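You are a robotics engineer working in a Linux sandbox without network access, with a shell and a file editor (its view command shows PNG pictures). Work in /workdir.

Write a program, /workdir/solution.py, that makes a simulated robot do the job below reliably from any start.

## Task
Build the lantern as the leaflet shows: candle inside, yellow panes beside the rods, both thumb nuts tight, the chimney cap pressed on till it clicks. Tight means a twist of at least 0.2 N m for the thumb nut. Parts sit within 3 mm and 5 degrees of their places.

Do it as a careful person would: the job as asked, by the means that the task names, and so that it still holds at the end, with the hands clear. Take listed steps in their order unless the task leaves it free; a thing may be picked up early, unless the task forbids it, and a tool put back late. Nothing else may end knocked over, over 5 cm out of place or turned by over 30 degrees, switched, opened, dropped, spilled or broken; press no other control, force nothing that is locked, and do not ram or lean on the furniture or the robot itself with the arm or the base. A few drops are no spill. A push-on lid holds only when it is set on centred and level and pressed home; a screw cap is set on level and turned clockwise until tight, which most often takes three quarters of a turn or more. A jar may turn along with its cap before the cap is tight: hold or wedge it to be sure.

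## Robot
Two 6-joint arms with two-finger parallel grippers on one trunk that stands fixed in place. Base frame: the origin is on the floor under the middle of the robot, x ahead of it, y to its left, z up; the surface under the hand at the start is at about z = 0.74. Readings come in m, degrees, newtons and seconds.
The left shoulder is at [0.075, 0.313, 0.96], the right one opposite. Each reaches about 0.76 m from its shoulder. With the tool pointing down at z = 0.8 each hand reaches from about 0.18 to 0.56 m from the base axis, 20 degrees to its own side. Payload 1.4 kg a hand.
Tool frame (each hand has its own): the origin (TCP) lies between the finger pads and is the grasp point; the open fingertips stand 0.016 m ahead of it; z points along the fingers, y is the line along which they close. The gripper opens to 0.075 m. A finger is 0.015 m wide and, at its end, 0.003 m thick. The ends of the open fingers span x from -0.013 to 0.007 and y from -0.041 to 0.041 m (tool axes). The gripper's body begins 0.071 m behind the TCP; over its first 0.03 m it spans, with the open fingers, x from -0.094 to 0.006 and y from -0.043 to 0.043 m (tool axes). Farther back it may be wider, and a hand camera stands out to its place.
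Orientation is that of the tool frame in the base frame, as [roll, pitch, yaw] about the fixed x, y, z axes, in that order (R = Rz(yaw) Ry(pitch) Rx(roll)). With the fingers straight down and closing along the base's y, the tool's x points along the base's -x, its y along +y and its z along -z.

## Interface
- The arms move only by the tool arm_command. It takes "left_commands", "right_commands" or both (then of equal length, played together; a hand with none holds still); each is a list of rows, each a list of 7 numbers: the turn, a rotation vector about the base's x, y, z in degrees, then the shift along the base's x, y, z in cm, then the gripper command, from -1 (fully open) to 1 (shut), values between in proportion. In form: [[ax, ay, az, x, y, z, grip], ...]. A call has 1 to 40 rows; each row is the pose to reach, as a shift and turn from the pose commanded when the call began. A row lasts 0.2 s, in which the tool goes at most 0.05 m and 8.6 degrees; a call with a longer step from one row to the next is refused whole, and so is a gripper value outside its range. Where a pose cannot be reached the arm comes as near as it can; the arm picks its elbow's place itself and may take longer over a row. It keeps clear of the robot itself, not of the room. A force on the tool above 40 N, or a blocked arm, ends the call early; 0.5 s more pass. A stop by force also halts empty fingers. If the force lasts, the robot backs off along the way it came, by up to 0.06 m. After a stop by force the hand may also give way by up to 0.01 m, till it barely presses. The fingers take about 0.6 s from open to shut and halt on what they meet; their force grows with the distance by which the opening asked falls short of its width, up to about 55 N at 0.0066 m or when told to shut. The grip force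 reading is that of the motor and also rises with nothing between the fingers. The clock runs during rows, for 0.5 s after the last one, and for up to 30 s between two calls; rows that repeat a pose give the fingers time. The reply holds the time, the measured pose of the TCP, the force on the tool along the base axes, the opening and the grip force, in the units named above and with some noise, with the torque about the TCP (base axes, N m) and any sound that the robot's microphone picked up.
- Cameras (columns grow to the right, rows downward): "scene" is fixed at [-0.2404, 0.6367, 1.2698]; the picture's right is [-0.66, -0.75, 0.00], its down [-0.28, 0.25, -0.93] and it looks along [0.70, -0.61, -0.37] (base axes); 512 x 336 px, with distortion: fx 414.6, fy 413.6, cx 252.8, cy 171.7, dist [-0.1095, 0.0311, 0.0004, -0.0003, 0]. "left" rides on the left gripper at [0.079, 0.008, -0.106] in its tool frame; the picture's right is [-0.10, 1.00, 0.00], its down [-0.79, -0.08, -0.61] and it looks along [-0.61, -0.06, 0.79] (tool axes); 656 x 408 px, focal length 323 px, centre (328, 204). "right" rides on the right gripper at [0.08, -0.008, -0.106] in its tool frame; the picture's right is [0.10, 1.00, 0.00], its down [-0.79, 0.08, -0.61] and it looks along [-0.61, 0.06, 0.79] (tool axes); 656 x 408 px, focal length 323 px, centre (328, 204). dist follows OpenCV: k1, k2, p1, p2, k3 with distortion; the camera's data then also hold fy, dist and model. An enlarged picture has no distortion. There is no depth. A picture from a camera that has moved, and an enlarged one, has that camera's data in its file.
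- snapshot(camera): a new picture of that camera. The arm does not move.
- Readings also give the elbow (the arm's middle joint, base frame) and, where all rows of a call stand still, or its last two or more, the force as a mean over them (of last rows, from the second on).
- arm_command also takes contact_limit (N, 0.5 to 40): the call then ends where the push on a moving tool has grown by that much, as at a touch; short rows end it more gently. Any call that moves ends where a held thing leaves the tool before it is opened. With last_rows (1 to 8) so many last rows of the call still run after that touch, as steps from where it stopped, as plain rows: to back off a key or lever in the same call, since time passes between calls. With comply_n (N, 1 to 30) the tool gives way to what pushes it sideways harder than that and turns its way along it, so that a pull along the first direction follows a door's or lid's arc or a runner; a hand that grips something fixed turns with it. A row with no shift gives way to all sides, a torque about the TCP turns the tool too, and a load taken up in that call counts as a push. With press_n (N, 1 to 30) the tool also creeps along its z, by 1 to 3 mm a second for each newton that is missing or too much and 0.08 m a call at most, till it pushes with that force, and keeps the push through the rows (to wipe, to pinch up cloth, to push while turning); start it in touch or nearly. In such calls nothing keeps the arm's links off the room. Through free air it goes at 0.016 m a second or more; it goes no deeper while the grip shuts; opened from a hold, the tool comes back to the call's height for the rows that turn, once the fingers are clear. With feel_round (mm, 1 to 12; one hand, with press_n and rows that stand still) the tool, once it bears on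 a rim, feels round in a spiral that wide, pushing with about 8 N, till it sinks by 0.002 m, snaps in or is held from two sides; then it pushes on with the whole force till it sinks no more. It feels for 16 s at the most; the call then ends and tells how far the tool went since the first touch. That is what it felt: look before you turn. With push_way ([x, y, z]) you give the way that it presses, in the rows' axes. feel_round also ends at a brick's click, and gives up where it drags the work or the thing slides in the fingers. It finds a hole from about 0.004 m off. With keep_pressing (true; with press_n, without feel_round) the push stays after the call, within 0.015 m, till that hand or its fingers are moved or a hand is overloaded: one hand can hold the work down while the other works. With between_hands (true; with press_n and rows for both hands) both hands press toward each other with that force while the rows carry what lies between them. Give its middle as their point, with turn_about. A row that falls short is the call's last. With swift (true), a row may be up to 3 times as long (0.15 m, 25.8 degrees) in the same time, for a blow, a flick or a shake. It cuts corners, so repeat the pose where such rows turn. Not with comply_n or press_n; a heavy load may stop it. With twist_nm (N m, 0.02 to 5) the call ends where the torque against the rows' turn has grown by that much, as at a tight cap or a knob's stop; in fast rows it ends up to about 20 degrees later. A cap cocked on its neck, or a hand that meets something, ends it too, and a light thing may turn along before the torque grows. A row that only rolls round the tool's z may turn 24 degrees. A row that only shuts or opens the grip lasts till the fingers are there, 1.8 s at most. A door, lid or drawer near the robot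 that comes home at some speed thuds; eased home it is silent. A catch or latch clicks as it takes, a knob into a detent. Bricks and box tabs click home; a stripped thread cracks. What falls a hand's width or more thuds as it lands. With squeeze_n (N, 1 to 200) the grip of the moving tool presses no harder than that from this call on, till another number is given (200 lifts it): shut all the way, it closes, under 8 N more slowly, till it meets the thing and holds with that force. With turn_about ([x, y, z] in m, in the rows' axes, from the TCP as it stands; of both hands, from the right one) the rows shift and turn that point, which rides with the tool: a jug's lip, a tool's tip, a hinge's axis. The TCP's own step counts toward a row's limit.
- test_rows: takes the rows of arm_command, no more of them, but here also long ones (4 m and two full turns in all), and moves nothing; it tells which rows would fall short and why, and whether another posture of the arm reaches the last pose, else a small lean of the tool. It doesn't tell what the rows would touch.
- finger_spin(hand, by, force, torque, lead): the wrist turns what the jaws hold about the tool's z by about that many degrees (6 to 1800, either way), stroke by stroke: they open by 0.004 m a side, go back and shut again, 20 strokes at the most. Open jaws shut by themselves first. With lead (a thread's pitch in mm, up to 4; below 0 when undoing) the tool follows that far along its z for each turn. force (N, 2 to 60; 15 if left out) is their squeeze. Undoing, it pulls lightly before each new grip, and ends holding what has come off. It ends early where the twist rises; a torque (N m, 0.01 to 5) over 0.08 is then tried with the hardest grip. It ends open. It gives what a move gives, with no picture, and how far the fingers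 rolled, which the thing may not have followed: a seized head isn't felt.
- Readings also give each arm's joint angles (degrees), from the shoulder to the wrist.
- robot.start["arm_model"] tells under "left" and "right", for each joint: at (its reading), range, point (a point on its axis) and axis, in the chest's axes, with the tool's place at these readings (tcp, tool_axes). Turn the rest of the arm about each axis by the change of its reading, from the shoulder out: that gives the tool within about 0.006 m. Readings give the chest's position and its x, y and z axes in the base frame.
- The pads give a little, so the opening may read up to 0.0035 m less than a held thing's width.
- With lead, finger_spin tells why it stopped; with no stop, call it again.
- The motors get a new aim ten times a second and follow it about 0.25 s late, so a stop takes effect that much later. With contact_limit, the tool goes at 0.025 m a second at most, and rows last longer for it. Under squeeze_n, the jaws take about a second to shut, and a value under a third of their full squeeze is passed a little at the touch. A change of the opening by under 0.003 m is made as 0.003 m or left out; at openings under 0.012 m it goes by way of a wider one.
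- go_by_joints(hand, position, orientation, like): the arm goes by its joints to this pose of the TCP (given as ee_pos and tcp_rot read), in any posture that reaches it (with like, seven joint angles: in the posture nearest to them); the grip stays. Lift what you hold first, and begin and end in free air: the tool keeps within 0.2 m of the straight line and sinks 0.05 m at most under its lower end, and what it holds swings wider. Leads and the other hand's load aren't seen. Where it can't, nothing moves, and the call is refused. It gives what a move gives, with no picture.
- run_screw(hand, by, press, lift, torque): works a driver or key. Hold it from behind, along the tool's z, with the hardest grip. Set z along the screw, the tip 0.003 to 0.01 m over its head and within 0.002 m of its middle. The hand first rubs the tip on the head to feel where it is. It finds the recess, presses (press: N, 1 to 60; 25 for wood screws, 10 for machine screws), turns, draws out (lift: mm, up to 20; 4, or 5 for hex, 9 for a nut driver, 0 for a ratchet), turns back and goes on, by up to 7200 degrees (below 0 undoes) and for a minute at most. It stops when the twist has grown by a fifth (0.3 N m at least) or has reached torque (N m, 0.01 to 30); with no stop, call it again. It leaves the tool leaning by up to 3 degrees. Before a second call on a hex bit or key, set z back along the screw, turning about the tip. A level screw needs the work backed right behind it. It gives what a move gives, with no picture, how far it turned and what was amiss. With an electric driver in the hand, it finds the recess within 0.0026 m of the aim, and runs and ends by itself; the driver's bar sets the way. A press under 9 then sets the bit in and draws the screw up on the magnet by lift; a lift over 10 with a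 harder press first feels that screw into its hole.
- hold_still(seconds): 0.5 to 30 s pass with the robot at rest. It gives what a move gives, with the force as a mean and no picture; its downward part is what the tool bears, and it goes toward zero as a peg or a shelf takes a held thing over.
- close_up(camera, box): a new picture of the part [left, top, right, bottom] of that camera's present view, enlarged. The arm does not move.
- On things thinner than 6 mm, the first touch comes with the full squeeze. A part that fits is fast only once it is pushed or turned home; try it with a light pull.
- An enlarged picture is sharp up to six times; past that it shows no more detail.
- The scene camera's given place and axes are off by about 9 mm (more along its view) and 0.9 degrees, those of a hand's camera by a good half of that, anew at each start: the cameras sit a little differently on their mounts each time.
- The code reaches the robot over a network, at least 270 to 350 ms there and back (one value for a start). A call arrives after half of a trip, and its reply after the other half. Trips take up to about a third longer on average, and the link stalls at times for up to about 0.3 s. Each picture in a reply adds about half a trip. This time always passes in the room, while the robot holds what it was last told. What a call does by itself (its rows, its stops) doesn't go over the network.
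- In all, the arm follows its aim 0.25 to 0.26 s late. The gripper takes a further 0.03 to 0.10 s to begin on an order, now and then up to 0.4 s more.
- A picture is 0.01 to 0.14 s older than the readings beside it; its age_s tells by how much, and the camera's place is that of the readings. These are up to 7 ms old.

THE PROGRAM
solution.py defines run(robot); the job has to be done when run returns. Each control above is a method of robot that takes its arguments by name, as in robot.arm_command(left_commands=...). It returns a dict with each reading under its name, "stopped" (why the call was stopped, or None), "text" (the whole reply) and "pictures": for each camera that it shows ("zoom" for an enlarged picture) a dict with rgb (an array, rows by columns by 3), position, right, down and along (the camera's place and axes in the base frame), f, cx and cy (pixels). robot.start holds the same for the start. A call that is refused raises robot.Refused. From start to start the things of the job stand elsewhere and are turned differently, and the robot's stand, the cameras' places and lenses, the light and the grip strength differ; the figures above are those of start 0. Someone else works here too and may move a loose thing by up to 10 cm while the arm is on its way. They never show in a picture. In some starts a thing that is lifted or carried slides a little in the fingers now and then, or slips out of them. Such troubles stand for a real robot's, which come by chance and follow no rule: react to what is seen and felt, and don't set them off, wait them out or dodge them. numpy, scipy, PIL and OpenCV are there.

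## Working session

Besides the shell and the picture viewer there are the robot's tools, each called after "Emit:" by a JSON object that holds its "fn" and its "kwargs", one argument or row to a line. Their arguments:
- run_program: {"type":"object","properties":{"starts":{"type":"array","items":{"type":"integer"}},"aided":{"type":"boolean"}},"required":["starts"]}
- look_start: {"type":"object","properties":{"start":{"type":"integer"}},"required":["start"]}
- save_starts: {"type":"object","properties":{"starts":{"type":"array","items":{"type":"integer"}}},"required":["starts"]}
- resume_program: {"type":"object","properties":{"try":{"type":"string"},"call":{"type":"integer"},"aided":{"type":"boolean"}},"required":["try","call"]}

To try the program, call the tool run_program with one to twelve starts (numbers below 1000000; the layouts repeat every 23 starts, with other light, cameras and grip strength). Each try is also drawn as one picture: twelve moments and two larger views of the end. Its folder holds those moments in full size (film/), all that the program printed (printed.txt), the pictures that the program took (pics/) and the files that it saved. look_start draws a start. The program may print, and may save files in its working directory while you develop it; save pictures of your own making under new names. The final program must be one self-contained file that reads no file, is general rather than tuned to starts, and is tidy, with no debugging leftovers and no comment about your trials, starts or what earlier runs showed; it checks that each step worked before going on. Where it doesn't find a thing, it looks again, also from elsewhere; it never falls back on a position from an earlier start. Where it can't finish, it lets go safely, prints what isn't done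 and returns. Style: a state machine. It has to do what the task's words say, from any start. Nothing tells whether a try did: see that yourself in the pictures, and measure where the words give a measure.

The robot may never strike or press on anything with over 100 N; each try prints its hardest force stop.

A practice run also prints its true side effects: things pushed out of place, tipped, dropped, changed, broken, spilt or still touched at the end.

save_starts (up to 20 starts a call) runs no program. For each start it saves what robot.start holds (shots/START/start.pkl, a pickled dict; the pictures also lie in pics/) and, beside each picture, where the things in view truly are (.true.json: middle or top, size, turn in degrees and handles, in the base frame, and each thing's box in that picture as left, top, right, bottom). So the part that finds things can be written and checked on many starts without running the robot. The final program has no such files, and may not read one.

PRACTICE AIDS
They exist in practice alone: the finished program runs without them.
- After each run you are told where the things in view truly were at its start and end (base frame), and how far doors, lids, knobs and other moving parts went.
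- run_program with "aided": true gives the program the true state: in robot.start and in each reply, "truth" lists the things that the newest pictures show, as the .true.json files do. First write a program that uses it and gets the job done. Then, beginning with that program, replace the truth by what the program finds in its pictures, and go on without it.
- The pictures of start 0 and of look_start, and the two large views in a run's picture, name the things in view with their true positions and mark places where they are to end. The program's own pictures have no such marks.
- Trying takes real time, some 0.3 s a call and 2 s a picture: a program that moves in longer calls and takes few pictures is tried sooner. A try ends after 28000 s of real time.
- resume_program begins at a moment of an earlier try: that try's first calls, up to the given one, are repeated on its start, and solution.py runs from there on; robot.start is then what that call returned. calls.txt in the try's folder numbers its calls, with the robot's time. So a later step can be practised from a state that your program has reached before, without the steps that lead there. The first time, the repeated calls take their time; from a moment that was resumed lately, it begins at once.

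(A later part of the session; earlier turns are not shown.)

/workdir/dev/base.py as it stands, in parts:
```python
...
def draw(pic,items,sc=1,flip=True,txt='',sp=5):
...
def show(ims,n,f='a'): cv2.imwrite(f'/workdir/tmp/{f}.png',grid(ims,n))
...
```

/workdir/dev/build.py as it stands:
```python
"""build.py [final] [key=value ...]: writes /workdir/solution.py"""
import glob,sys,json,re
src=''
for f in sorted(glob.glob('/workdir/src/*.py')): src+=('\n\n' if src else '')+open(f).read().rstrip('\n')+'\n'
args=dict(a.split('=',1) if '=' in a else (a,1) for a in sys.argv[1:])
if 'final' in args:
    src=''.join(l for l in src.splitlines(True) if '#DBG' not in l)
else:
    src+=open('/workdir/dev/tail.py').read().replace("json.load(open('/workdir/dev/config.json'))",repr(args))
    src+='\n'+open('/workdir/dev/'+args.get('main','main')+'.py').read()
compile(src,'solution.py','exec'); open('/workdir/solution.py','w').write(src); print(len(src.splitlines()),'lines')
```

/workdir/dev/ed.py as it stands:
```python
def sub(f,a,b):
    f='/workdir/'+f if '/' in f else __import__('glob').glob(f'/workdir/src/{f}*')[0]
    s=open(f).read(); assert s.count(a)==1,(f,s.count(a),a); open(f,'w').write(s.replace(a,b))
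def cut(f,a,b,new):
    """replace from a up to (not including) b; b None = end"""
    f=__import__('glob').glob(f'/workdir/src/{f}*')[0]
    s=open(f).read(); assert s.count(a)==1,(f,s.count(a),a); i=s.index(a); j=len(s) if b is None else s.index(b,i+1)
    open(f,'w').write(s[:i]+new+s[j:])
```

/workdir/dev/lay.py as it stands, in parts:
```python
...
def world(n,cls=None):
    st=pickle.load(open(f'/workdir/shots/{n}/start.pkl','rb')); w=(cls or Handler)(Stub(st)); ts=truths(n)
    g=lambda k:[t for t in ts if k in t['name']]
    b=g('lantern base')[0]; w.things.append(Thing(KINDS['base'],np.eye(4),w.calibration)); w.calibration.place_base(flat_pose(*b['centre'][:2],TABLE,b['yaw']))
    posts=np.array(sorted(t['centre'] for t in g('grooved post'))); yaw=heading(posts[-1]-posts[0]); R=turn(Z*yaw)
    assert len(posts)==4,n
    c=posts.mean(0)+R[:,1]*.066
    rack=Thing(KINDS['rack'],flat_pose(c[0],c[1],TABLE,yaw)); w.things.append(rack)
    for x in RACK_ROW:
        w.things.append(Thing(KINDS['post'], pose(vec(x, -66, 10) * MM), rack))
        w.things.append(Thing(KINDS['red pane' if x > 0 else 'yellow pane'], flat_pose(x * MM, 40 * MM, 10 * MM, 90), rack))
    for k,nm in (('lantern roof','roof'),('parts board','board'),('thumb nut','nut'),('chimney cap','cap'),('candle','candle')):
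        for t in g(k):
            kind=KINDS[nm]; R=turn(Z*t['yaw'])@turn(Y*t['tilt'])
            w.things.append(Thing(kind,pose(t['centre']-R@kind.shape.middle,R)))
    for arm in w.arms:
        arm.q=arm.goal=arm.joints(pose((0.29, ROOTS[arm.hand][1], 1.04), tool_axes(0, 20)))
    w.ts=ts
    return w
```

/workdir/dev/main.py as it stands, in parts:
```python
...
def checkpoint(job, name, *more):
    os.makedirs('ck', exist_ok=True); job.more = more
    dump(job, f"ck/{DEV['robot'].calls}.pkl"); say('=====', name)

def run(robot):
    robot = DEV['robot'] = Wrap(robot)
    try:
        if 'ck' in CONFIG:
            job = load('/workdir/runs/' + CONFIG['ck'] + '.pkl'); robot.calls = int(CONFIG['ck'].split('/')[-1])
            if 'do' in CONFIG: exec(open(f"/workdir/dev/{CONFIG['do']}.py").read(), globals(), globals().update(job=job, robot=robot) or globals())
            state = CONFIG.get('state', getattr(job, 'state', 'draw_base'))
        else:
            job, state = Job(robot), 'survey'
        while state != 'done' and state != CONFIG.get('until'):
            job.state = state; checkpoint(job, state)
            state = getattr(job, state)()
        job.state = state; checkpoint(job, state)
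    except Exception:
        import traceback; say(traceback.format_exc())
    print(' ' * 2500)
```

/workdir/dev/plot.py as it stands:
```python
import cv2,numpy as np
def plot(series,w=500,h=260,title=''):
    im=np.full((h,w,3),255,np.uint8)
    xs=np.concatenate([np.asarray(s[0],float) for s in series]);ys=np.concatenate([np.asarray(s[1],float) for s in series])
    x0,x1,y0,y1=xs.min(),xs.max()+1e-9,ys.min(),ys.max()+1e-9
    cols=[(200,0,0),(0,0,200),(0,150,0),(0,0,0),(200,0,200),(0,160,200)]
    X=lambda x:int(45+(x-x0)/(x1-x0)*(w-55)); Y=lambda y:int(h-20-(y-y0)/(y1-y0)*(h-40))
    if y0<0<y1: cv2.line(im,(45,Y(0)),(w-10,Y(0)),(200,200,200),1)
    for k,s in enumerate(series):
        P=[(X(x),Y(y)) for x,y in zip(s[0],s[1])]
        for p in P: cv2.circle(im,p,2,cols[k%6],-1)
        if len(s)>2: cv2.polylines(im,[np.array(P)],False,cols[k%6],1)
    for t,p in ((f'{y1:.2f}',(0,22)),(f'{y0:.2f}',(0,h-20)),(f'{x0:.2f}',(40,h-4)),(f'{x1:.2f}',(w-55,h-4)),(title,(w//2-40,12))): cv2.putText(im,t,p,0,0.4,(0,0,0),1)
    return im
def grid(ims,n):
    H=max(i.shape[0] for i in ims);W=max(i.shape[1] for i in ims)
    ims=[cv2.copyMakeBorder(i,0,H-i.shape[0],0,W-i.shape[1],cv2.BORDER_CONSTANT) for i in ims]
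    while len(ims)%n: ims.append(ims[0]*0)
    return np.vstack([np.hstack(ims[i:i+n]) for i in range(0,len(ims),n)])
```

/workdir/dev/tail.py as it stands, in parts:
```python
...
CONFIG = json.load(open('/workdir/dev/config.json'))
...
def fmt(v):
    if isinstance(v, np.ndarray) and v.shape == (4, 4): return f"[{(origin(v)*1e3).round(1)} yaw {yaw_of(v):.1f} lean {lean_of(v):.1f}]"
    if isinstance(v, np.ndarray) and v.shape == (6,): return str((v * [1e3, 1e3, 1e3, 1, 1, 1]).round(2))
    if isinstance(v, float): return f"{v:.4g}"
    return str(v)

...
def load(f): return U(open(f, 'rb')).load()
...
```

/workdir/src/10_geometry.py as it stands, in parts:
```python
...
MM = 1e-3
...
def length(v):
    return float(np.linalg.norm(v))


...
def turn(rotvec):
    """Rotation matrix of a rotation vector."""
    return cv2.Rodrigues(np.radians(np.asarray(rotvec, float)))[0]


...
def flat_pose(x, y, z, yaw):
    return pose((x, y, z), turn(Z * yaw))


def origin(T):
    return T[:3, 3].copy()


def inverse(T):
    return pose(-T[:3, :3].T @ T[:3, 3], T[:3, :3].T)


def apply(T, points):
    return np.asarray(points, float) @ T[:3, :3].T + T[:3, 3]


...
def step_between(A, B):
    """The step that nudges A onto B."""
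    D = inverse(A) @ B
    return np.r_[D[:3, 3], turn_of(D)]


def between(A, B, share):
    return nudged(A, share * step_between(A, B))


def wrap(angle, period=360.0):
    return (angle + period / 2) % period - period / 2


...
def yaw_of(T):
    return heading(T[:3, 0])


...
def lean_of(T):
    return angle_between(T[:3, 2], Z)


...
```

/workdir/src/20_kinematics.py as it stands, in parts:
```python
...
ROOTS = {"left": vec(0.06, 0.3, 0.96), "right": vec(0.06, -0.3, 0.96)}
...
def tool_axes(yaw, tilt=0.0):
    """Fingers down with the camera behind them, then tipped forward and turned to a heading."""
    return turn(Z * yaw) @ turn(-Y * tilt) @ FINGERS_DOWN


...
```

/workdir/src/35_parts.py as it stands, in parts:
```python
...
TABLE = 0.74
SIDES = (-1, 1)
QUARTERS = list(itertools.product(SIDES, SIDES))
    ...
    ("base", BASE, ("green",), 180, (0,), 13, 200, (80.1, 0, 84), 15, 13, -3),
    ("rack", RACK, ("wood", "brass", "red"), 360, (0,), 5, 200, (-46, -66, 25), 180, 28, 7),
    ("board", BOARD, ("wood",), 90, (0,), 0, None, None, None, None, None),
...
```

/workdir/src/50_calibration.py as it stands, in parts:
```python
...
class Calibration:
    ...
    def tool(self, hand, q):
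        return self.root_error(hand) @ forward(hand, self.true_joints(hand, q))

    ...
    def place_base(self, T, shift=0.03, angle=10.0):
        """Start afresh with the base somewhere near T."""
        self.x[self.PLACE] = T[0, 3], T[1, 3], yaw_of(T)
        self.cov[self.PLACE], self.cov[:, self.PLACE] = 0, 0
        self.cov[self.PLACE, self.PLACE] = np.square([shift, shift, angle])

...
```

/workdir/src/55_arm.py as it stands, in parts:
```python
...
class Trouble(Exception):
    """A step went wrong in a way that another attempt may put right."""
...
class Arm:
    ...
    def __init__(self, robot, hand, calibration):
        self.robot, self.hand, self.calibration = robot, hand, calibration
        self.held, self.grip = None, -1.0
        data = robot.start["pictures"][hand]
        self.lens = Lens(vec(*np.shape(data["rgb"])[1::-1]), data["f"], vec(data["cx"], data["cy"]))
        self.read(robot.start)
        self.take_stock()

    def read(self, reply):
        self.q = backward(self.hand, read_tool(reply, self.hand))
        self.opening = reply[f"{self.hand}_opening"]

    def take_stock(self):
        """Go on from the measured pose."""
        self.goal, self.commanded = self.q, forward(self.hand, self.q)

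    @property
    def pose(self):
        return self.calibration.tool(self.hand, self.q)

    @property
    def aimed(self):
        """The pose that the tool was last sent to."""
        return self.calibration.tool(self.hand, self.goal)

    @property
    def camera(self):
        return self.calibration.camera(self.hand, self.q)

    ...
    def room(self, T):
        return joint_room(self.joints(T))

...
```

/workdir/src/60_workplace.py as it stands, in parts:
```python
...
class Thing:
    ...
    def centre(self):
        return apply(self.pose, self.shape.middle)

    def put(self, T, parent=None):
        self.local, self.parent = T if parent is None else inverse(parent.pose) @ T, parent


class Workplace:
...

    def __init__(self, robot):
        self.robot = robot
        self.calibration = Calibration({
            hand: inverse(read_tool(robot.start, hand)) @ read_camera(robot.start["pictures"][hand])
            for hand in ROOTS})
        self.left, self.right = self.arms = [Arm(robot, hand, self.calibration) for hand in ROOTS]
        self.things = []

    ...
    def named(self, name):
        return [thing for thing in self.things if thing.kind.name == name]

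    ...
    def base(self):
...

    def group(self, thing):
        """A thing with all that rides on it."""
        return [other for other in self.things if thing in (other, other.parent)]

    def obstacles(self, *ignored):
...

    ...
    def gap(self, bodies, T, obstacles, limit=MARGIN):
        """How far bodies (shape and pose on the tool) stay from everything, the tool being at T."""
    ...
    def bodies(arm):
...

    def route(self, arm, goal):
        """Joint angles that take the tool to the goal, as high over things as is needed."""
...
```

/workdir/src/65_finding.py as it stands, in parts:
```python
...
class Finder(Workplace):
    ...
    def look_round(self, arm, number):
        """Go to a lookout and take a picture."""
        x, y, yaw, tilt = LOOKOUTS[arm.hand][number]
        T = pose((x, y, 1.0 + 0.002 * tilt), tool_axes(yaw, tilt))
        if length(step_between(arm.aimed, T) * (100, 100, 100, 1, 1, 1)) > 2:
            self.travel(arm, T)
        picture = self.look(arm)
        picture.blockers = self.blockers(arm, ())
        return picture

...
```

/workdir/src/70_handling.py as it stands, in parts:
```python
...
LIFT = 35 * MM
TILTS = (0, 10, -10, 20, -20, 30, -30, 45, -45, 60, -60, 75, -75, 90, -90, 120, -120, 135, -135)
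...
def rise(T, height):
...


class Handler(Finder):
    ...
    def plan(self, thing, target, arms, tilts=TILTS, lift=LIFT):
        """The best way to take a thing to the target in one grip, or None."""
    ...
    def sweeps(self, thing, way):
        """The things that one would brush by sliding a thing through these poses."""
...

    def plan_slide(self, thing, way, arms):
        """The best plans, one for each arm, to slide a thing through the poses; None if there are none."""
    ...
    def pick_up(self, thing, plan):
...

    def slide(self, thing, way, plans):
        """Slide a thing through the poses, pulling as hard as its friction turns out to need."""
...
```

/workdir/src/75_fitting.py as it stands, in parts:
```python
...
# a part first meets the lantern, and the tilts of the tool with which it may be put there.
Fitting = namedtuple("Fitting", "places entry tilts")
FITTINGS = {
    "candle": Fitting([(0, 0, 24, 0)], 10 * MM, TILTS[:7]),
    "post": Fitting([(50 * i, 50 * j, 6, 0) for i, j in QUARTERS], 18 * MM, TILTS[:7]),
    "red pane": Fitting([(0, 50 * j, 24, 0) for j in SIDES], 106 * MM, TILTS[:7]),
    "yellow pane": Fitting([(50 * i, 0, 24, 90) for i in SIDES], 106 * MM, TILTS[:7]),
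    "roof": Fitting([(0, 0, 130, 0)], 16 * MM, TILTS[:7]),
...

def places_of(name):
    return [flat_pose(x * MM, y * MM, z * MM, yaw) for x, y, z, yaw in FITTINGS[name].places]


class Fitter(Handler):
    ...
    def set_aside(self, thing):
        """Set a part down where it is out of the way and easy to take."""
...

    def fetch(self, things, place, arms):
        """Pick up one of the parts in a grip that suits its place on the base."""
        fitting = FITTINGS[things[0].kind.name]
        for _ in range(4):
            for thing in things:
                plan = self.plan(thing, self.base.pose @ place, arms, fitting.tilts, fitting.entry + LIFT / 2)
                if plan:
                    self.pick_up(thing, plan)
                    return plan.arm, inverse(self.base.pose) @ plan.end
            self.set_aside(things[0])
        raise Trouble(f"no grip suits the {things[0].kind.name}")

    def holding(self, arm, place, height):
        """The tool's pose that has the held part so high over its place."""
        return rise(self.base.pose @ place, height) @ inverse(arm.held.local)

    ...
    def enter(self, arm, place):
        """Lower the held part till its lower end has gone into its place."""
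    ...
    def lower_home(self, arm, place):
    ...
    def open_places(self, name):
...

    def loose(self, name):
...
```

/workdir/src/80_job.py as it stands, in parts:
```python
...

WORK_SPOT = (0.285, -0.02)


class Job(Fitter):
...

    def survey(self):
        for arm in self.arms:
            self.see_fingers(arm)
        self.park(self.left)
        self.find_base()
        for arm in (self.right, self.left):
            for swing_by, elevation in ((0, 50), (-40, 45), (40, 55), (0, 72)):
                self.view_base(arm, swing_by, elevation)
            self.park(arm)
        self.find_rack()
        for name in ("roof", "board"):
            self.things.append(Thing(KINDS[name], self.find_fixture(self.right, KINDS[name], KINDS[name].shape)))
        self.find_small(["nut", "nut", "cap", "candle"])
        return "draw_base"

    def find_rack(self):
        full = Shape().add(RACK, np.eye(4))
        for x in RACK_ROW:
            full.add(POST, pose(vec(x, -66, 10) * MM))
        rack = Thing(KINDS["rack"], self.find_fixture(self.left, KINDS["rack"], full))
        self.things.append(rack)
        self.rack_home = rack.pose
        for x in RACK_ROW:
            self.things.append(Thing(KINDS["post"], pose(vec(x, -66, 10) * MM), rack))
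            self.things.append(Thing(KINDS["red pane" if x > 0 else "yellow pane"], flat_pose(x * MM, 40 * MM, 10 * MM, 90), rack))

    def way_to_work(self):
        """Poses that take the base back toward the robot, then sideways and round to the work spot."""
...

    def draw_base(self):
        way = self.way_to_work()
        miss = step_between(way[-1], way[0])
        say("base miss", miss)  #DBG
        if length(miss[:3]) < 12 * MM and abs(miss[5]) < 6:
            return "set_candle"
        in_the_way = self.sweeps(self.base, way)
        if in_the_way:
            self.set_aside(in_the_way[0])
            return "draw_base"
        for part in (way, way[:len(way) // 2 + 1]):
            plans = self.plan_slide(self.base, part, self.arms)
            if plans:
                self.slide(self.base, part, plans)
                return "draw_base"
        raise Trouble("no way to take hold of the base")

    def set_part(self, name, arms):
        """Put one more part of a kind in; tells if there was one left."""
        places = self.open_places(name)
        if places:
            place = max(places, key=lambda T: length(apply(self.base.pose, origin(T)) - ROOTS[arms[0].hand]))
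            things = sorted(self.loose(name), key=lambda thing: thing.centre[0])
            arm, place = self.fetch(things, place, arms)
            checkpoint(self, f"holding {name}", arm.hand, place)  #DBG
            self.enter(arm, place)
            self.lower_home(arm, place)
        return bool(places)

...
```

```bash
cd /workdir && ./t 90
```

```text
/workdir/runs/021_start0
104 t247 ===== set_posts
107 t259 refresh rack share 0.88 n 884 [[518.6 324.5 739.8] yaw 0.3 lean 0.0] [ 1.14  0.11  1.06  0.   -0.33 -0.01]
108 t263 at grasp [-0.6  -0.85 -1.26 -0.05 -0.27 -0.04]
110 t266 shut 0.0133 [-0.5  -0.26 -1.28 -0.06 -0.27 -0.14]
111 t268 ===== holding post
114 t281 anchor share 0.94 n 514 [[282.3 -17.  741.2] yaw 80.0 lean 0.1] [ 2.03  2.1   1.24 -0.08 -0.08  0.01] 
115 t281 anchor share 0.96 n 360 [[284.  -18.4 739.7] yaw 79.9 lean 0.1] [ 0.54  0.01 -0.33  0.02 -0.11  0.07] 
115 t281 measure post share 0.99 n 577 [[325.6 -79.2 780.6] yaw -99.4 lean 0.6] [-0.29 -0.06 -0.12  0.06  0.14  0.66] [0.34 0.19 0.44 0.11 0.24 0.33] vs truth [-0.3  0.3  0.6] tilt 1
116 t286 poised [-0.4341 -0.1868 -2.5889] [-0.05, 0.28, 0.09, -0.22, -0.03, -0.08]
117 t288 lowered [ 0.9788 -0.0418 -8.8983] [0.02, -0.09, -0.08, 0.07, 0.1, -0.21]
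118 t289 home [ 0.7981  0.3034 -0.099 ] [0.03, -0.12, -0.91, 1.06, 0.11, -0.14]
121 t293 ===== set_posts
123 t302 refresh rack share 0.88 n 974 [[518.8 324.4 740.3] yaw 0.1 lean 0.1] [ 0.21 -0.04  0.5   0.02  0.07 -0.11]
124 t307 at grasp [-1.1  -0.24 -1.13 -0.18 -0.2   0.15]
126 t310 shut 0.0133 [-1.1  -0.34 -1.13 -0.18 -0.2   0.15]
127 t312 ===== holding post
130 t320 anchor share 0.96 n 642 [[282.8 -18.3 740.5] yaw 79.9 lean 0.2] [0.4  1.2  0.54 0.03 0.16 0.09] 
131 t320 anchor share 0.98 n 613 [[284.  -18.5 740.8] yaw 79.9 lean 0.1] [ 0.38 -0.15  0.8   0.08 -0.09  0.09] 
131 t320 measure post share 0.97 n 567 [[342.7  18.7 777.8] yaw -9.9 lean 0.5] [-0.4  -0.14  0.68  0.03  0.12  0.53] [0.24 0.25 0.41 0.13 0.16 0.36] vs truth [-0.3  0.  -0.2] tilt 0
132 t325 poised [0.5484 0.1542 1.6304] [-0.0, -0.08, -0.26, 0.32, 0.14, 0.17]
133 t327 lowered [ 0.6762 -0.8821 -0.7801] [-0.13, -0.49, -1.43, 1.79, 0.16, -0.1]
135 t329 anchor share 0.97 n 642 [[283.5 -18.6 740.2] yaw 79.9 lean 0.1] [ 0.18  0.36  0.18 -0.02  0.12  0.05] 
136 t329 anchor share 0.98 n 641 [[283.7 -19.2 740.4] yaw 79.8 lean 0.1] [-0.41  0.01  0.44  0.02 -0.06 -0.06] 
136 t329 measure post share 0.97 n 567 [[342.1  22.4 771.7] yaw -10.2 lean 0.2] [ 0.12  0.43 -0.01 -0.04  0.01  0.16] [0.24 0.25 0.42 0.13 0.16 0.35] vs truth [-0.7  0.1 -0.3] tilt 0
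137 t334 poised [-0.3135 -0.1803  0.4252] [-0.01, -0.07, 0.0, 0.04, -0.05, -0.02]
138 t336 lowered [ 0.6261 -1.3462 -0.8846] [0.0, -0.65, -1.14, 1.49, -0.11, -0.07]
140 t337 anchor share 0.97 n 640 [[283.5 -18.7 740.2] yaw 79.8 lean 0.1] [ 0.07  0.31  0.19 -0.01  0.1   0.03] 
141 t337 anchor share 0.98 n 650 [[284.  -18.6 740.5] yaw 79.8 lean 0.1] [ 0.29 -0.18  0.53  0.03 -0.06  0.05] 
141 t337 measure post share 0.97 n 567 [[342.   20.2 770.7] yaw -10.3 lean 0.2] [-0.07 -0.56 -0.1  -0.03 -0.01 -0.05] [0.24 0.25 0.41 0.13 0.16 0.36] vs truth [-0.7  0.2 -0.3] tilt 0
142 t342 poised [-0.1008 -0.0078 -0.2313] [-0.02, 0.01, 0.03, -0.06, -0.03, -0.25]
143 t344 lowered [-0.2956  0.1207 -9.8793] [0.0, 0.23, -0.4, 0.42, 0.02, 0.24]
144 t345 home [-0.3577 -0.0591 -0.7554] [-0.02, -0.05, -0.94, 1.24, 0.01, 0.16]
147 t349 ===== set_posts
149 t355 refresh rack share 0.89 n 787 [[518.6 324.5 740.5] yaw 0.2 lean 0.2] [-0.19  0.08  0.14  0.04  0.03  0.09]
150 t360 at grasp [ 0.32 -0.01 -0.56 -0.12  0.19 -0.03]
152 t363 shut 0.0133 [ 0.32 -0.11 -0.56 -0.12  0.19 -0.03]
153 t365 ===== holding post
157 t380 anchor share 0.98 n 774 [[282.1 -20.  739.9] yaw 79.8 lean 0.3] [-1.49  1.42 -0.14  0.19  0.22  0.02] 
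158 t380 anchor share 0.95 n 610 [[284.  -18.6 740.1] yaw 79.7 lean 0.3] [ 0.48 -0.25  0.07  0.09 -0.3  -0.14] 
158 t380 measure post share 0.97 n 583 [[225.4 -62.5 778. ] yaw -99.5 lean 1.2] [ 0.42 -0.53 -1.56 -0.1  -0.48  0.66] [0.36 0.2  0.36 0.11 0.29 0.36] vs truth [-1.   0.9 -0. ] tilt 1
159 t385 poised [-0.2817  0.376   0.0183] [0.02, -0.11, 0.17, -0.08, -0.02, 0.12]
160 t387 lowered [ -0.2437   0.1305 -11.1786] [0.0, 0.03, 0.24, -0.3, -0.01, 0.13]
161 t389 home [-0.572  -0.0397 -0.3806] [-0.04, -0.44, -0.49, 0.89, 0.01, 0.18]
164 t394 ===== set_posts
166 t400 refresh rack share 0.89 n 460 [[518.7 324.5 740.8] yaw -0.1 lean 0.4] [ 0.1   0.01  0.37 -0.06  0.28 -0.33]
167 t404 at grasp [-1.25 -0.67 -3.09  0.03 -0.49 -0.11]
169 t406 shut 0.0133 [-2.08  0.91 -3.33 -0.04 -0.49 -0.29]
170 t408 ===== holding post
173 t419 anchor share 0.96 n 990 [[282.8 -18.7 740.6] yaw 79.9 lean 0.1] [0.16 0.97 0.59 0.03 0.06 0.11] 
174 t419 anchor share 0.94 n 930 [[283.3 -19.6 740.3] yaw 79.8 lean 0.1] [-0.57  0.25  0.3   0.03 -0.1  -0.06] 
174 t419 measure post share 0.94 n 585 [[244.2  38.5 777. ] yaw -99.2 lean 0.4] [ 0.14 -0.16 -0.39 -0.14  0.    0.84] [0.46 0.2  0.56 0.11 0.38 0.37] vs truth [-0.3 -0.   2. ] tilt 0
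175 t424 poised [ 0.0489  0.7139 -0.1132] [-0.05, -0.12, 0.16, -0.06, 0.16, 0.04]
176 t427 poised [ 0.4658 -1.5017  0.8571] [-0.17, -0.05, -0.13, -0.09, 0.12, 0.21]
177 t430 poised [ 0.1111 -0.0858  0.2778] [-0.07, -0.1, 0.06, -0.05, 0.1, 0.07]
178 t432 lowered [  0.2911   0.2792 -10.6755] [-0.02, 0.29, -0.21, 0.1, 0.11, 0.04]
179 t433 home [0.2803 0.4072 0.9439] [-0.01, -0.25, -1.25, 1.8, 0.16, 0.19]
182 t438 ===== set_posts
182 t438 ===== done
```

```bash
cd /workdir/dev && cat > f3.py <<'E'
from lay import *
def desc(w,p,thing):
    T=thing.pose@p.grip; E=p.end@p.grip
    return f"t{lean_of(T@pose(R=turn(X*180))):.0f} r{p.arm.room(T):.0f}/{p.arm.room(rise(T,LIFT)):.0f}/{p.arm.room(rise(E,FITTINGS[thing.kind.name].entry+LIFT/2)):.0f}"
for n in map(int,sys.argv[2:]):
    w=world(n,Job); t0=time.time()
    w.calibration.place_base(w.way_to_work()[-1]); out=[]
    w.things=[t for t in w.things if t.kind.name not in('candle','nut','cap')]
    rack=w.named('rack')[0]; home=rack.pose
    for name in ['post']*4+['red pane']*2+['yellow pane']*2:
        if name!='post': rack.put(flat_pose(float(sys.argv[1]),home[1,3],TABLE,yaw_of(home)))
        place=max(w.open_places(name), key=lambda T: length(apply(w.base.pose, origin(T)) - ROOTS['left']))
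        thing=sorted(w.loose(name), key=lambda thing: thing.centre[0])[0]; f=FITTINGS[name]
        p=w.plan(thing,w.base.pose@place,[w.left],f.tilts,f.entry+LIFT/2)
        out.append(desc(w,p,thing) if p else 'NONE')
        thing.parent,thing.local,thing.fitted=w.base,place,True
    print(n,f"rack {home[0,3]:.3f} {home[1,3]:.3f} {yaw_of(home):.0f} base {yaw_of(w.base.pose):.0f}",' | '.join(out),f"{time.time()-t0:.0f}s",flush=True)
E
(python3 f3.py 0.46 $(seq 0 11) > ../tmp/o1.txt &  python3 f3.py 0.46 $(seq 12 22) > ../tmp/o2.txt; wait); cat ../tmp/o1.txt ../tmp/o2.txt
```

```text
0 rack 0.522 0.324 0 base -102 t20 r45/46/32 | t10 r32/25/30 | t20 r43/35/42 | t30 r43/38/27 | t20 r32/25/15 | t10 r21/14/15 | t20 r36/35/17 | t10 r36/29/15 1s
1 rack 0.518 0.320 -8 base -78 t10 r40/33/21 | t10 r34/27/28 | t20 r45/38/42 | t20 r27/19/32 | t20 r34/27/24 | t20 r26/19/29 | t20 r37/38/6 | t10 r37/30/13 2s
2 rack 0.524 0.258 9 base -102 t20 r49/42/32 | t20 r44/37/43 | t20 r32/25/42 | t30 r32/26/27 | t20 r33/26/15 | t10 r24/17/15 | t20 r34/36/17 | t10 r38/31/15 2s
3 rack 0.551 0.316 -0 base -102 t20 r51/44/32 | t20 r45/38/43 | t20 r29/22/42 | t30 r29/22/27 | t20 r31/25/15 | t10 r22/14/15 | t20 r35/34/17 | t10 r36/29/15 2s
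4 rack 0.533 0.353 -3 base -102 t20 r47/46/32 | t10 r31/24/30 | t20 r41/34/42 | t30 r41/35/27 | t20 r34/27/15 | t20 r25/18/25 | t20 r38/38/17 | t20 r40/33/26 2s
5 rack 0.516 0.422 -19 base -78 t10 r39/32/21 | t10 r35/27/28 | t10 r28/20/33 | t20 r35/28/32 | t20 r40/33/24 | t20 r31/24/29 | t20 r46/44/6 | t20 r46/39/18 2s
6 rack 0.537 0.267 2 base -78 t20 r51/43/38 | t20 r45/38/44 | t20 r31/24/42 | t30 r31/25/22 | t20 r26/22/24 | t10 r22/14/16 | t20 r25/25/6 | t10 r30/29/13 2s
7 rack 0.544 0.308 4 base -78 t20 r51/44/38 | t20 r45/38/44 | t20 r30/23/42 | t30 r30/23/22 | t20 r28/23/24 | t10 r22/14/16 | t20 r28/28/6 | t10 r33/29/13 2s
8 rack 0.512 0.218 -14 base -78 t10 r39/32/21 | t20 r50/43/44 | t20 r43/36/42 | t20 r22/13/32 | t20 r30/23/24 | t20 r21/14/29 | t20 r35/34/6 | t10 r36/28/13 2s
9 rack 0.554 0.216 4 base -102 t20 r45/38/32 | t20 r36/30/43 | t30 r37/31/41 | NONE | t20 r33/26/15 | t10 r23/16/15 | t20 r35/36/17 | t10 r37/30/15 1s
10 rack 0.537 0.256 -5 base -102 t20 r51/45/32 | t20 r46/39/43 | t20 r34/28/42 | t30 r34/28/27 | t20 r29/23/15 | t10 r21/14/15 | t20 r29/29/17 | t10 r34/29/15 1s
11 rack 0.539 0.201 -10 base -79 t20 r51/43/38 | t20 r45/38/44 | t20 r29/21/42 | t30 r28/21/22 | t20 r27/20/24 | t10 r19/11/16 | t20 r27/27/6 | t10 r31/27/13 1s
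12 rack 0.516 0.256 -2 base -78 t20 r47/46/38 | t20 r48/41/44 | t20 r42/35/42 | t30 r42/37/22 | t20 r26/22/24 | t10 r21/14/16 | t20 r26/26/6 | t10 r31/28/13 2s
13 rack 0.548 0.207 -8 base -92 t20 r49/42/34 | t20 r43/36/44 | t20 r23/14/41 | t30 r22/14/24 | t20 r25/20/19 | t10 r19/12/16 | t20 r24/24/12 | t10 r29/27/15 1s
14 rack 0.525 0.206 7 base -100 t20 r46/39/32 | t20 r41/34/43 | t20 r25/17/43 | t30 r25/18/26 | t20 r35/28/16 | t20 r27/20/25 | t20 r35/38/16 | t20 r41/34/26 1s
15 rack 0.542 0.233 0 base -102 t20 r49/42/32 | t20 r43/36/43 | t20 r25/17/42 | t30 r25/17/27 | t20 r29/23/15 | t10 r22/15/15 | t20 r29/29/17 | t10 r34/29/15 2s
16 rack 0.536 0.321 0 base -79 t20 r50/45/38 | t20 r47/40/44 | t20 r37/31/42 | t30 r37/31/22 | t20 r31/24/24 | t20 r23/16/29 | t20 r35/34/6 | t10 r36/29/13 2s
17 rack 0.523 0.418 8 base -78 t20 r48/46/38 | t20 r48/41/44 | t20 r38/32/42 | t30 r38/32/22 | t20 r31/24/24 | t20 r21/13/29 | t20 r42/36/6 | t10 r35/28/13 2s
18 rack 0.549 0.237 10 base -98 t20 r45/37/32 | t20 r38/31/43 | t30 r38/32/41 | NONE | t20 r35/28/17 | t20 r27/20/26 | t20 r33/37/15 | t10 r38/31/15 1s
19 rack 0.547 0.234 10 base -85 t20 r44/37/36 | t20 r38/31/44 | t30 r38/32/39 | t30 r14/3/23 | t20 r35/28/22 | t20 r28/21/28 | t20 r33/38/9 | t10 r39/31/14 1s
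20 rack 0.545 0.326 11 base -97 t20 r49/42/33 | t20 r43/36/43 | t20 r26/18/42 | t30 r26/18/25 | t20 r26/22/17 | t10 r22/15/15 | t20 r26/26/15 | t10 r31/29/15 1s
21 rack 0.530 0.208 -5 base -92 t20 r50/43/34 | t20 r45/38/44 | t20 r31/24/41 | t30 r31/24/24 | t20 r26/21/19 | t10 r20/12/16 | t20 r26/26/12 | t10 r31/28/15 2s
22 rack 0.552 0.309 1 base -84 t20 r51/43/36 | t20 r45/38/44 | t20 r28/20/43 | t30 r27/20/23 | t20 r31/24/22 | t10 r22/14/16 | t20 r32/32/9 | t10 r36/29/14 2s
```

```bash
cd /workdir/dev && cat > e1.py <<'E'
from ed import *
sub('35','5, 200, (-46, -66, 25), 180, 28, 7)','5, 200, (-70, -66, 25), 180, 28, 7)')
cut('75','    def fetch(self, things','    def holding(','')
cut('80','    def set_part(self',None,'''    def choose(self):
        """Name the next step of the leaflet."""
        if not self.named("candle")[0].fitted and not near(self.base.pose, self.way_to_work()[-1], 12 * MM, 6):
            return "draw_base"
        name = next((name for name in FITTINGS if self.open_places(name)), None)
        if name in ("roof", None) and self.rack_home is not None:
            return "return_rack"
        if name is None:
            return "done"
        fitting = FITTINGS[name]
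        arms = [arm for arm in self.arms if arm.hand in fitting.hands]
        self.part = min(self.loose(name), key=lambda thing: thing.centre[0])
        self.place = max(self.open_places(name),
                         key=lambda T: length(apply(self.base.pose, origin(T)) - ROOTS[arms[-1].hand]))
        self.way = self.plan(self.part, self.base.pose @ self.place, arms, fitting.tilts, fitting.entry + LIFT / 2)
        if self.part.parent is self.rack and self.rack.pose[0, 3] > RACK_NEAR + 12 * MM:
            if self.way is None or len(self.loose("post")) < 2:
                return "draw_rack"
        return "fetch" if self.way else "regrip"

    def draw_rack(self):
        x, y, _ = origin(self.rack.pose)
        if self.rack_home is None:
            self.rack_home = self.rack.pose
        self.move_rack(flat_pose(RACK_NEAR, max(y, 0.21), TABLE, np.clip(yaw_of(self.rack.pose), -20, 15)))
        return "choose"

    def return_rack(self):
        self.move_rack(self.rack_home)
        if near(self.rack.pose, self.rack_home, 15 * MM, 12):
            self.rack_home = None
        return "choose"

    def move_rack(self, T):
        count = int(length(origin(T) - origin(self.rack.pose)) / 0.03) + 2
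        self.shove(self.rack, [between(self.rack.pose, T, s) for s in np.linspace(0, 1, count)], [self.left])

    def regrip(self):
        self.set_aside(self.part)
        return "choose"

    def fetch(self):
        self.pick_up(self.part, self.way)
        self.place = inverse(self.base.pose) @ self.way.end
        return "insert"

    def insert(self):
        self.enter(self.part.parent, self.place)
        self.lower_home(self.part.parent, self.place)
        return "choose"
''')
cut('80','    def draw_base(self):','    def choose(','''    def draw_base(self):
        self.shove(self.base, self.way_to_work(), self.arms)
        return "choose"

''')
sub('80','''        return "draw_base"

    def find_rack''','''        return "choose"

    def find_rack''')
sub('80','        self.rack_home = rack.pose\n','')
sub('80','WORK_SPOT = (0.285, -0.02)\n','WORK_SPOT, RACK_NEAR = (0.285, -0.02), 0.455\n')
sub('80','''    def survey(self):''','''    def __init__(self, robot):
        super().__init__(robot)
        self.part = self.place = self.way = self.rack_home = None

    def survey(self):''')
sub('75','''    def holding(self''','''    def shove(self, thing, way, arms):
        """Slide a thing along a way, or along its first half; or else clear that way first."""
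        in_the_way = self.sweeps(thing, way)
        if in_the_way:
            return self.set_aside(in_the_way[0])
        for part in (way, way[:len(way) // 2 + 1]):
            plans = self.plan_slide(thing, part, arms)
            if plans:
                return self.slide(thing, part, plans)
        raise Trouble(f"no way to take hold of the {thing.kind.name}")

    def holding(self''')
cut('75','Fitting = namedtuple','def places_of','''Fitting = namedtuple("Fitting", "places entry tilts hands")
FITTINGS = {
    "candle": Fitting([(0, 0, 24, 0)], 10 * MM, TILTS[:7], "left or right"),
    "post": Fitting([(50 * i, 50 * j, 6, 0) for i, j in QUARTERS], 18 * MM, TILTS[:7], "left"),
    "red pane": Fitting([(0, 50 * j, 24, 0) for j in SIDES], 106 * MM, TILTS[:7], "left"),
    "yellow pane": Fitting([(50 * i, 0, 24, 90) for i in SIDES], 106 * MM, TILTS[:7], "left"),
    "roof": Fitting([(0, 0, 130, 0)], 16 * MM, TILTS[:7], "right"),
    "nut": Fitting([(80.1 * i, 0, 133.4, 0) for i in SIDES], 12.6 * MM, (0,), "left or right"),
    "cap": Fitting([(0, 0, 179.6, 0)], 12.4 * MM, (0,), "left or right")}


''')
sub('60','''    def group(self''','''    @property
    def rack(self):
        return self.named("rack")[0]

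    def group(self''')
sub('10','''def wrap(''','''def near(A, B, shift, angle):
    step = step_between(A, B)
    return length(step[:3]) < shift and length(step[3:]) < angle


def wrap(''')
sub('65','if length(step_between(arm.aimed, T) * (100, 100, 100, 1, 1, 1)) > 2:','if not near(arm.aimed, T, 20 * MM, 2):')
sub('/workdir/dev/main.py'[9:],"            if 'do' in CONFIG","            for k in ('part', 'place', 'way', 'rack_home'): job.__dict__.setdefault(k, None)\n            if 'do' in CONFIG")
sub('dev/main.py',"job.state = state; checkpoint(job, state)\n            state =","job.state = state; checkpoint(job, state + ' ' + (job.part.kind.name if job.part and state != 'choose' else ''))\n            if job.part and job.part.kind.name == CONFIG.get('until'): break\n            state =")
E
python3 e1.py && cd .. && echo "job.rack_home=None" > dev/x1.py && python3 dev/build.py ck=021_start0/ck/182 state=choose until=roof do=x1
```

```text
2054 lines
```

Emit:
{"fn": "resume_program", "kwargs": {
  "try": "runs/021_start0",
  "call": 182,
  "aided": true
}}

```text
start 0: the program ran to its end; ended at 462 s after 9 calls; force stops 0; side effects: none; picture: runs/022_start0/film.png
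truly, at the start (base frame, m): lantern base middle [0.486, 0.076, 0.813], turned -106.0 degrees; grooved post middle [0.591, 0.258, 0.812], turned -90.0 degrees; grooved post middle [0.545, 0.258, 0.812], turned -90.0 degrees; grooved post middle [0.499, 0.258, 0.812], turned -90.0 degrees; grooved post middle [0.453, 0.258, 0.812], turned -90.0 degrees; red glass pane middle [0.589, 0.364, 0.802], turned -90.0 degrees; red glass pane middle [0.543, 0.364, 0.802], turned -90.0 degrees; yellow glass pane middle [0.5, 0.364, 0.802], turned -90.0 degrees; yellow glass pane middle [0.454, 0.364, 0.802], turned -90.0 degrees; pillar candle middle [0.371, -0.104, 0.77], turned -67.0 degrees; lantern roof middle [0.603, -0.239, 0.781], turned -95.0 degrees; thumb nut middle [0.39, -0.193, 0.747], turned 150.0 degrees; thumb nut middle [0.491, -0.257, 0.757], turned 85.0 degrees; chimney cap middle [0.479, -0.353, 0.757], turned 7.0 degrees; teal t-shirt middle [0.503, 0.589, 0.772], its own corners (two of the hem, then the upper outer ends) [[0.424, 0.585, 0.741], [0.496, 0.593, 0.741], [0.552, 0.491, 0.741], [0.448, 0.666, 0.741]], the middle of its top edge [0.587, 0.567, 0.745], 20% lying open; square parts board middle [0.568, -0.236, 0.745], turned -95.0 degrees
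truly, at the end (base frame, m): lantern base middle [0.288, -0.019, 0.813], turned -100.0 degrees; grooved post middle [0.248, 0.039, 0.808], turned 170.0 degrees; grooved post middle [0.23, -0.06, 0.808], turned 170.0 degrees; grooved post middle [0.436, -0.016, 0.747], turned 59.0 degrees; grooved post middle [0.339, -0.017, 0.771], turned 170.0 degrees; red glass pane middle [0.593, 0.365, 0.802], turned -90.0 degrees; red glass pane middle [0.547, 0.365, 0.802], turned -90.0 degrees; yellow glass pane middle [0.501, 0.365, 0.802], turned -90.0 degrees; yellow glass pane middle [0.455, 0.365, 0.802], turned -90.0 degrees; pillar candle middle [0.289, -0.019, 0.794], turned -94.0 degrees; lantern roof middle [0.603, -0.239, 0.781], turned -95.0 degrees; thumb nut middle [0.39, -0.193, 0.747], turned 150.0 degrees; thumb nut middle [0.491, -0.257, 0.757], turned 85.0 degrees; chimney cap middle [0.479, -0.353, 0.757], turned 7.0 degrees; pane stand middle [0.522, 0.325, 0.757], turned -90.0 degrees; teal t-shirt middle [0.503, 0.589, 0.772], its own corners (two of the hem, then the upper outer ends) [[0.424, 0.585, 0.741], [0.496, 0.593, 0.741], [0.552, 0.491, 0.741], [0.448, 0.666, 0.741]], the middle of its top edge [0.587, 0.567, 0.745], 20% lying open
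```

```bash
cd /workdir && W=210 ./t 110
```

```text
/workdir/runs/022_start0
182 t438 ===== choose 
182 t438 ===== draw_rack red pane
185 t449 refresh rack share 0.74 n 467 [[518.9 324.9 740.2] yaw -0.1 lean 1.1] [ 0.18  0.37 -0.6  -1.09  0.06  0.03]
186 t454 at grasp [-0.56  0.59 -1.91 -0.3  -0.26 -0.27]
188 t457 shut 0.032 [-0.28  0.2  -1.81  0.   -0.17 -0.07]
191 t461 Traceback (most recent call last):
<run_path>.Trouble: the fingers missed the rack
```

```bash
cd /workdir && cat runs/022_start0/calls.txt | tail -12 | cut -c1-200; cut -c1-700 runs/022_start0/replies.txt | head -3; ls runs/022_start0/film
```

```text
180 434.4 s arm_command
181 436.1 s arm_command
182 438.1 s arm_command
183 447.4 s arm_command
184 448.7 s arm_command
185 449.0 s close_up
186 453.9 s arm_command
187 455.4 s arm_command
188 456.6 s arm_command
189 457.9 s arm_command
190 459.4 s arm_command
191 461.4 s arm_command
#183 arm_command {'left_commands': 40} t: 447.4 | left_ee_pos: [0.4512, 0.2568, 0.8134] | left_tcp_rot: [179.9, 0.0, -178.7] | left_force: [-6.1, 1.2, 0.9] | left_moment: [0.03, 0.05, 0.0] | left_opening: 0.0503 | left_gripper_force: 0.1 | left_joint angles: [5.6, 44.2, 0.0, 81.9, 54.0, 90.1, 6.9] | right_ee_pos: [0.2576, -0.124, 0.9896] | right_tcp_rot: [-176.3, 32.3, -80.7] | right_force: [0.8, 0.0, -0.7] | right_moment: [-0.02, 0.02, 0.01] | right_opening: 0.0498 | right_gripper_force: 0.1 | right_joint angles: [32.3, -13.9, 0.0, 115.9, 60.4, 62.3, -61.6]
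#184 arm_command {'left_commands': 2} t: 448.7 | left_ee_pos: [0.4512, 0.2584, 0.8138] | left_tcp_rot: [179.9, -0.1, -178.5] | left_force: [-1.7, -0.5, -0.3] | left_moment: [-0.02, 0.02, 0.05] | left_opening: 0.0503 | left_gripper_force: 0.2 | left_joint angles: [5.4, 44.2, 0.0, 81.8, 54.1, 90.1, 6.8] | right_ee_pos: [0.2576, -0.124, 0.9896] | right_tcp_rot: [-176.3, 32.3, -80.7] | right_force: [0.5, 0.0, 0.3] | right_moment: [0.05, -0.02, 0.07] | right_opening: 0.0498 | right_gripper_force: 0.0 | right_joint angles: [32.3, -13.9, 0.0, 115.9, 60.4, 62.3, -61.6]
#185 close_up {'camera': 'left', 'box': [151.86828198840865, 31.874663591561784, 656.0, 345.42000040364906]} 1.30 times; it has an f, cx and cy of its own
00_245s.png
01_259s.png
02_277s.png
03_293s.png
04_310s.png
05_328s.png
06_365s.png
07_386s.png
08_406s.png
09_430s.png
10_454s.png
11_462s.png
```

View /workdir/runs/022_start0/film.png

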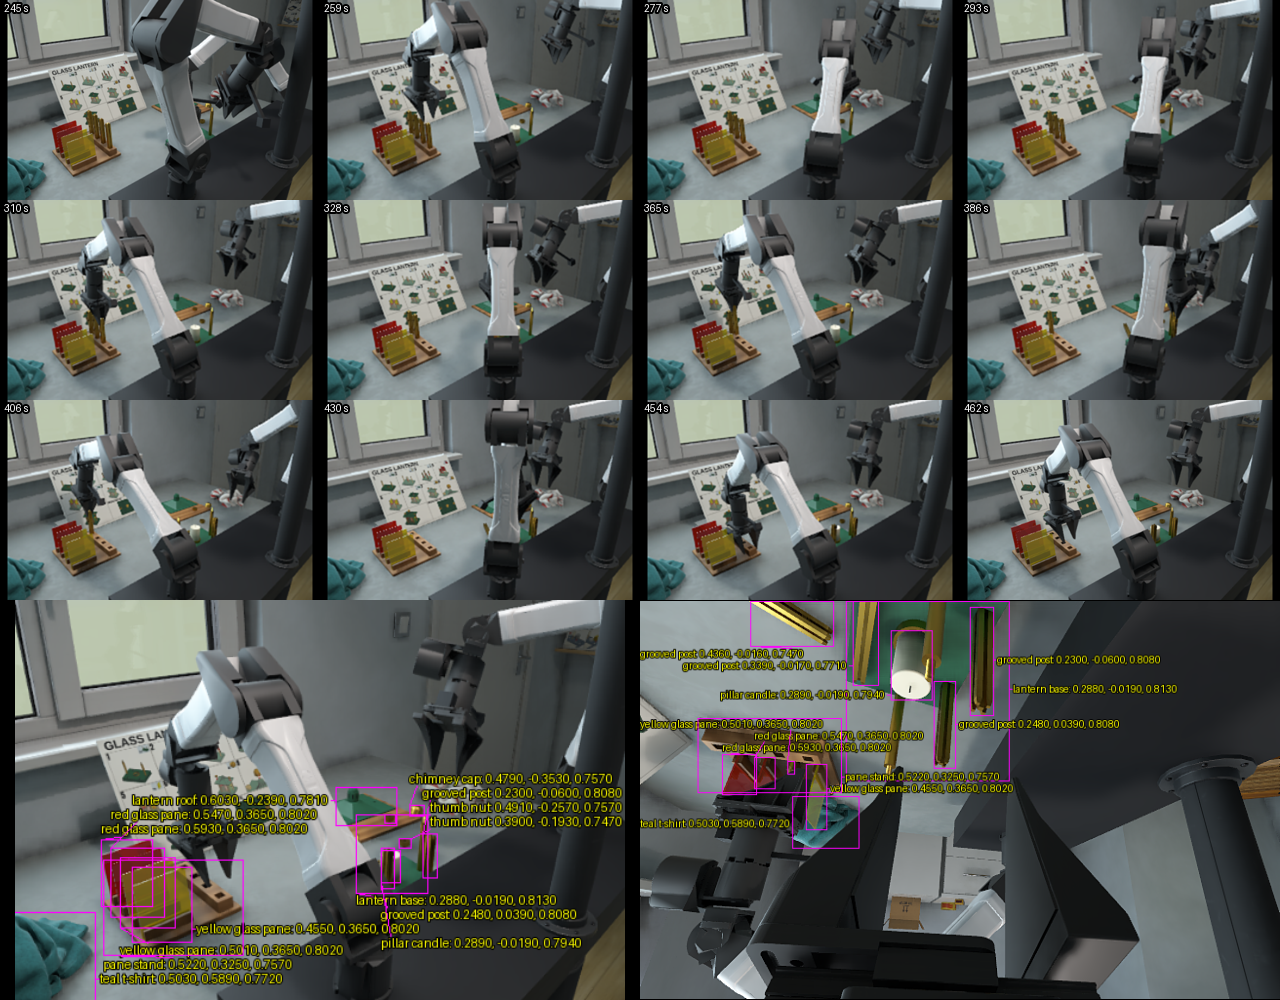

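```bash
cd /workdir/dev && cat > q1.py <<'E'
from base import *
ims=[cv2.imread(f'/workdir/runs/022_start0/film/{f}.png') for f in ('07_386s','08_406s','09_430s','10_454s')]
h,w=ims[0].shape[:2]; print(h,w)
show([cv2.resize(i[int(h*.35):,int(w*.35):int(w*.9)],None,fx=2,fy=2) for i in ims],2)
job=load('/workdir/runs/022_start0/ck/182.pkl'); arm=job.left
print(fmt(arm.pose),arm.q,arm.opening)
T=pose((0.4512,0.2568,0.8134),tool_axes(0,0))
for q in job.route(arm,T):
    P=job.calibration.tool('left',q); print(q.round(0),origin(P).round(3),round(1e3*job.gap(job.bodies(arm),P,job.obstacles(),0.05),1))
label,ps,shape,fit,more,tr=load('/workdir/runs/022_start0/dbg/185_refresh_rack.pkl')
show([draw(ps[0],[(shape,fit.pose)],1.6)],1,'b')
E
python3 q1.py
```

```text
400 640
[[247.6  56.8 907.8] yaw 79.5 lean 160.6] [-50.37     4.6739 115.3999  46.2588 -15.0185 -46.8199] 0.0262
[-50.   1. 119.  46. -15. -47.] [0.237 0.069 0.909] 23.6
[-50.  -3. 123.  46. -15. -47.] [0.226 0.083 0.909] 27.5
[-50.  -7. 126.  47. -15. -47.] [0.215 0.096 0.909] 37.3
[-50. -11. 130.  47. -15. -47.] [0.205 0.11  0.909] 36.1
[-46.  -8. 127.  47. -14. -43.] [0.222 0.117 0.907] 47.8
[-43.  -4. 125.  48. -13. -38.] [0.239 0.124 0.904] 47.2
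[-39.  -1. 123.  48. -11. -34.] [0.256 0.132 0.901] 47.9
[-35.   2. 121.  48. -10. -29.] [0.273 0.142 0.897] 48.3
[-32.   5. 118.  48.  -9. -25.] [0.289 0.153 0.893] 48.2
[-28.   8. 116.  48.  -7. -20.] [0.305 0.165 0.888] 50.0
[-24.  12. 114.  48.  -6. -15.] [0.32  0.179 0.882] 50.0
[-20.  15. 112.  49.  -5. -11.] [0.334 0.193 0.876] 50.0
[-17.  18. 109.  49.  -3.  -6.] [0.348 0.209 0.869] 50.0
[-13.  21. 107.  49.  -2.  -2.] [0.36  0.227 0.861] 50.0
[ -9.  24. 105.  49.  -1.   3.] [0.372 0.245 0.853] 50.0
[ -6.  27. 103.  49.   1.   7.] [0.382 0.264 0.843] 32.0
[-6. 32. 98. 50.  1.  7.] [0.399 0.263 0.836] 32.0
[-6. 36. 93. 51.  1.  7.] [0.416 0.261 0.828] 27.6
[-6. 40. 88. 52.  1.  7.] [0.434 0.259 0.821] 26.0
[-6. 44. 82. 53.  1.  7.] [0.451 0.257 0.813] 20.6
```

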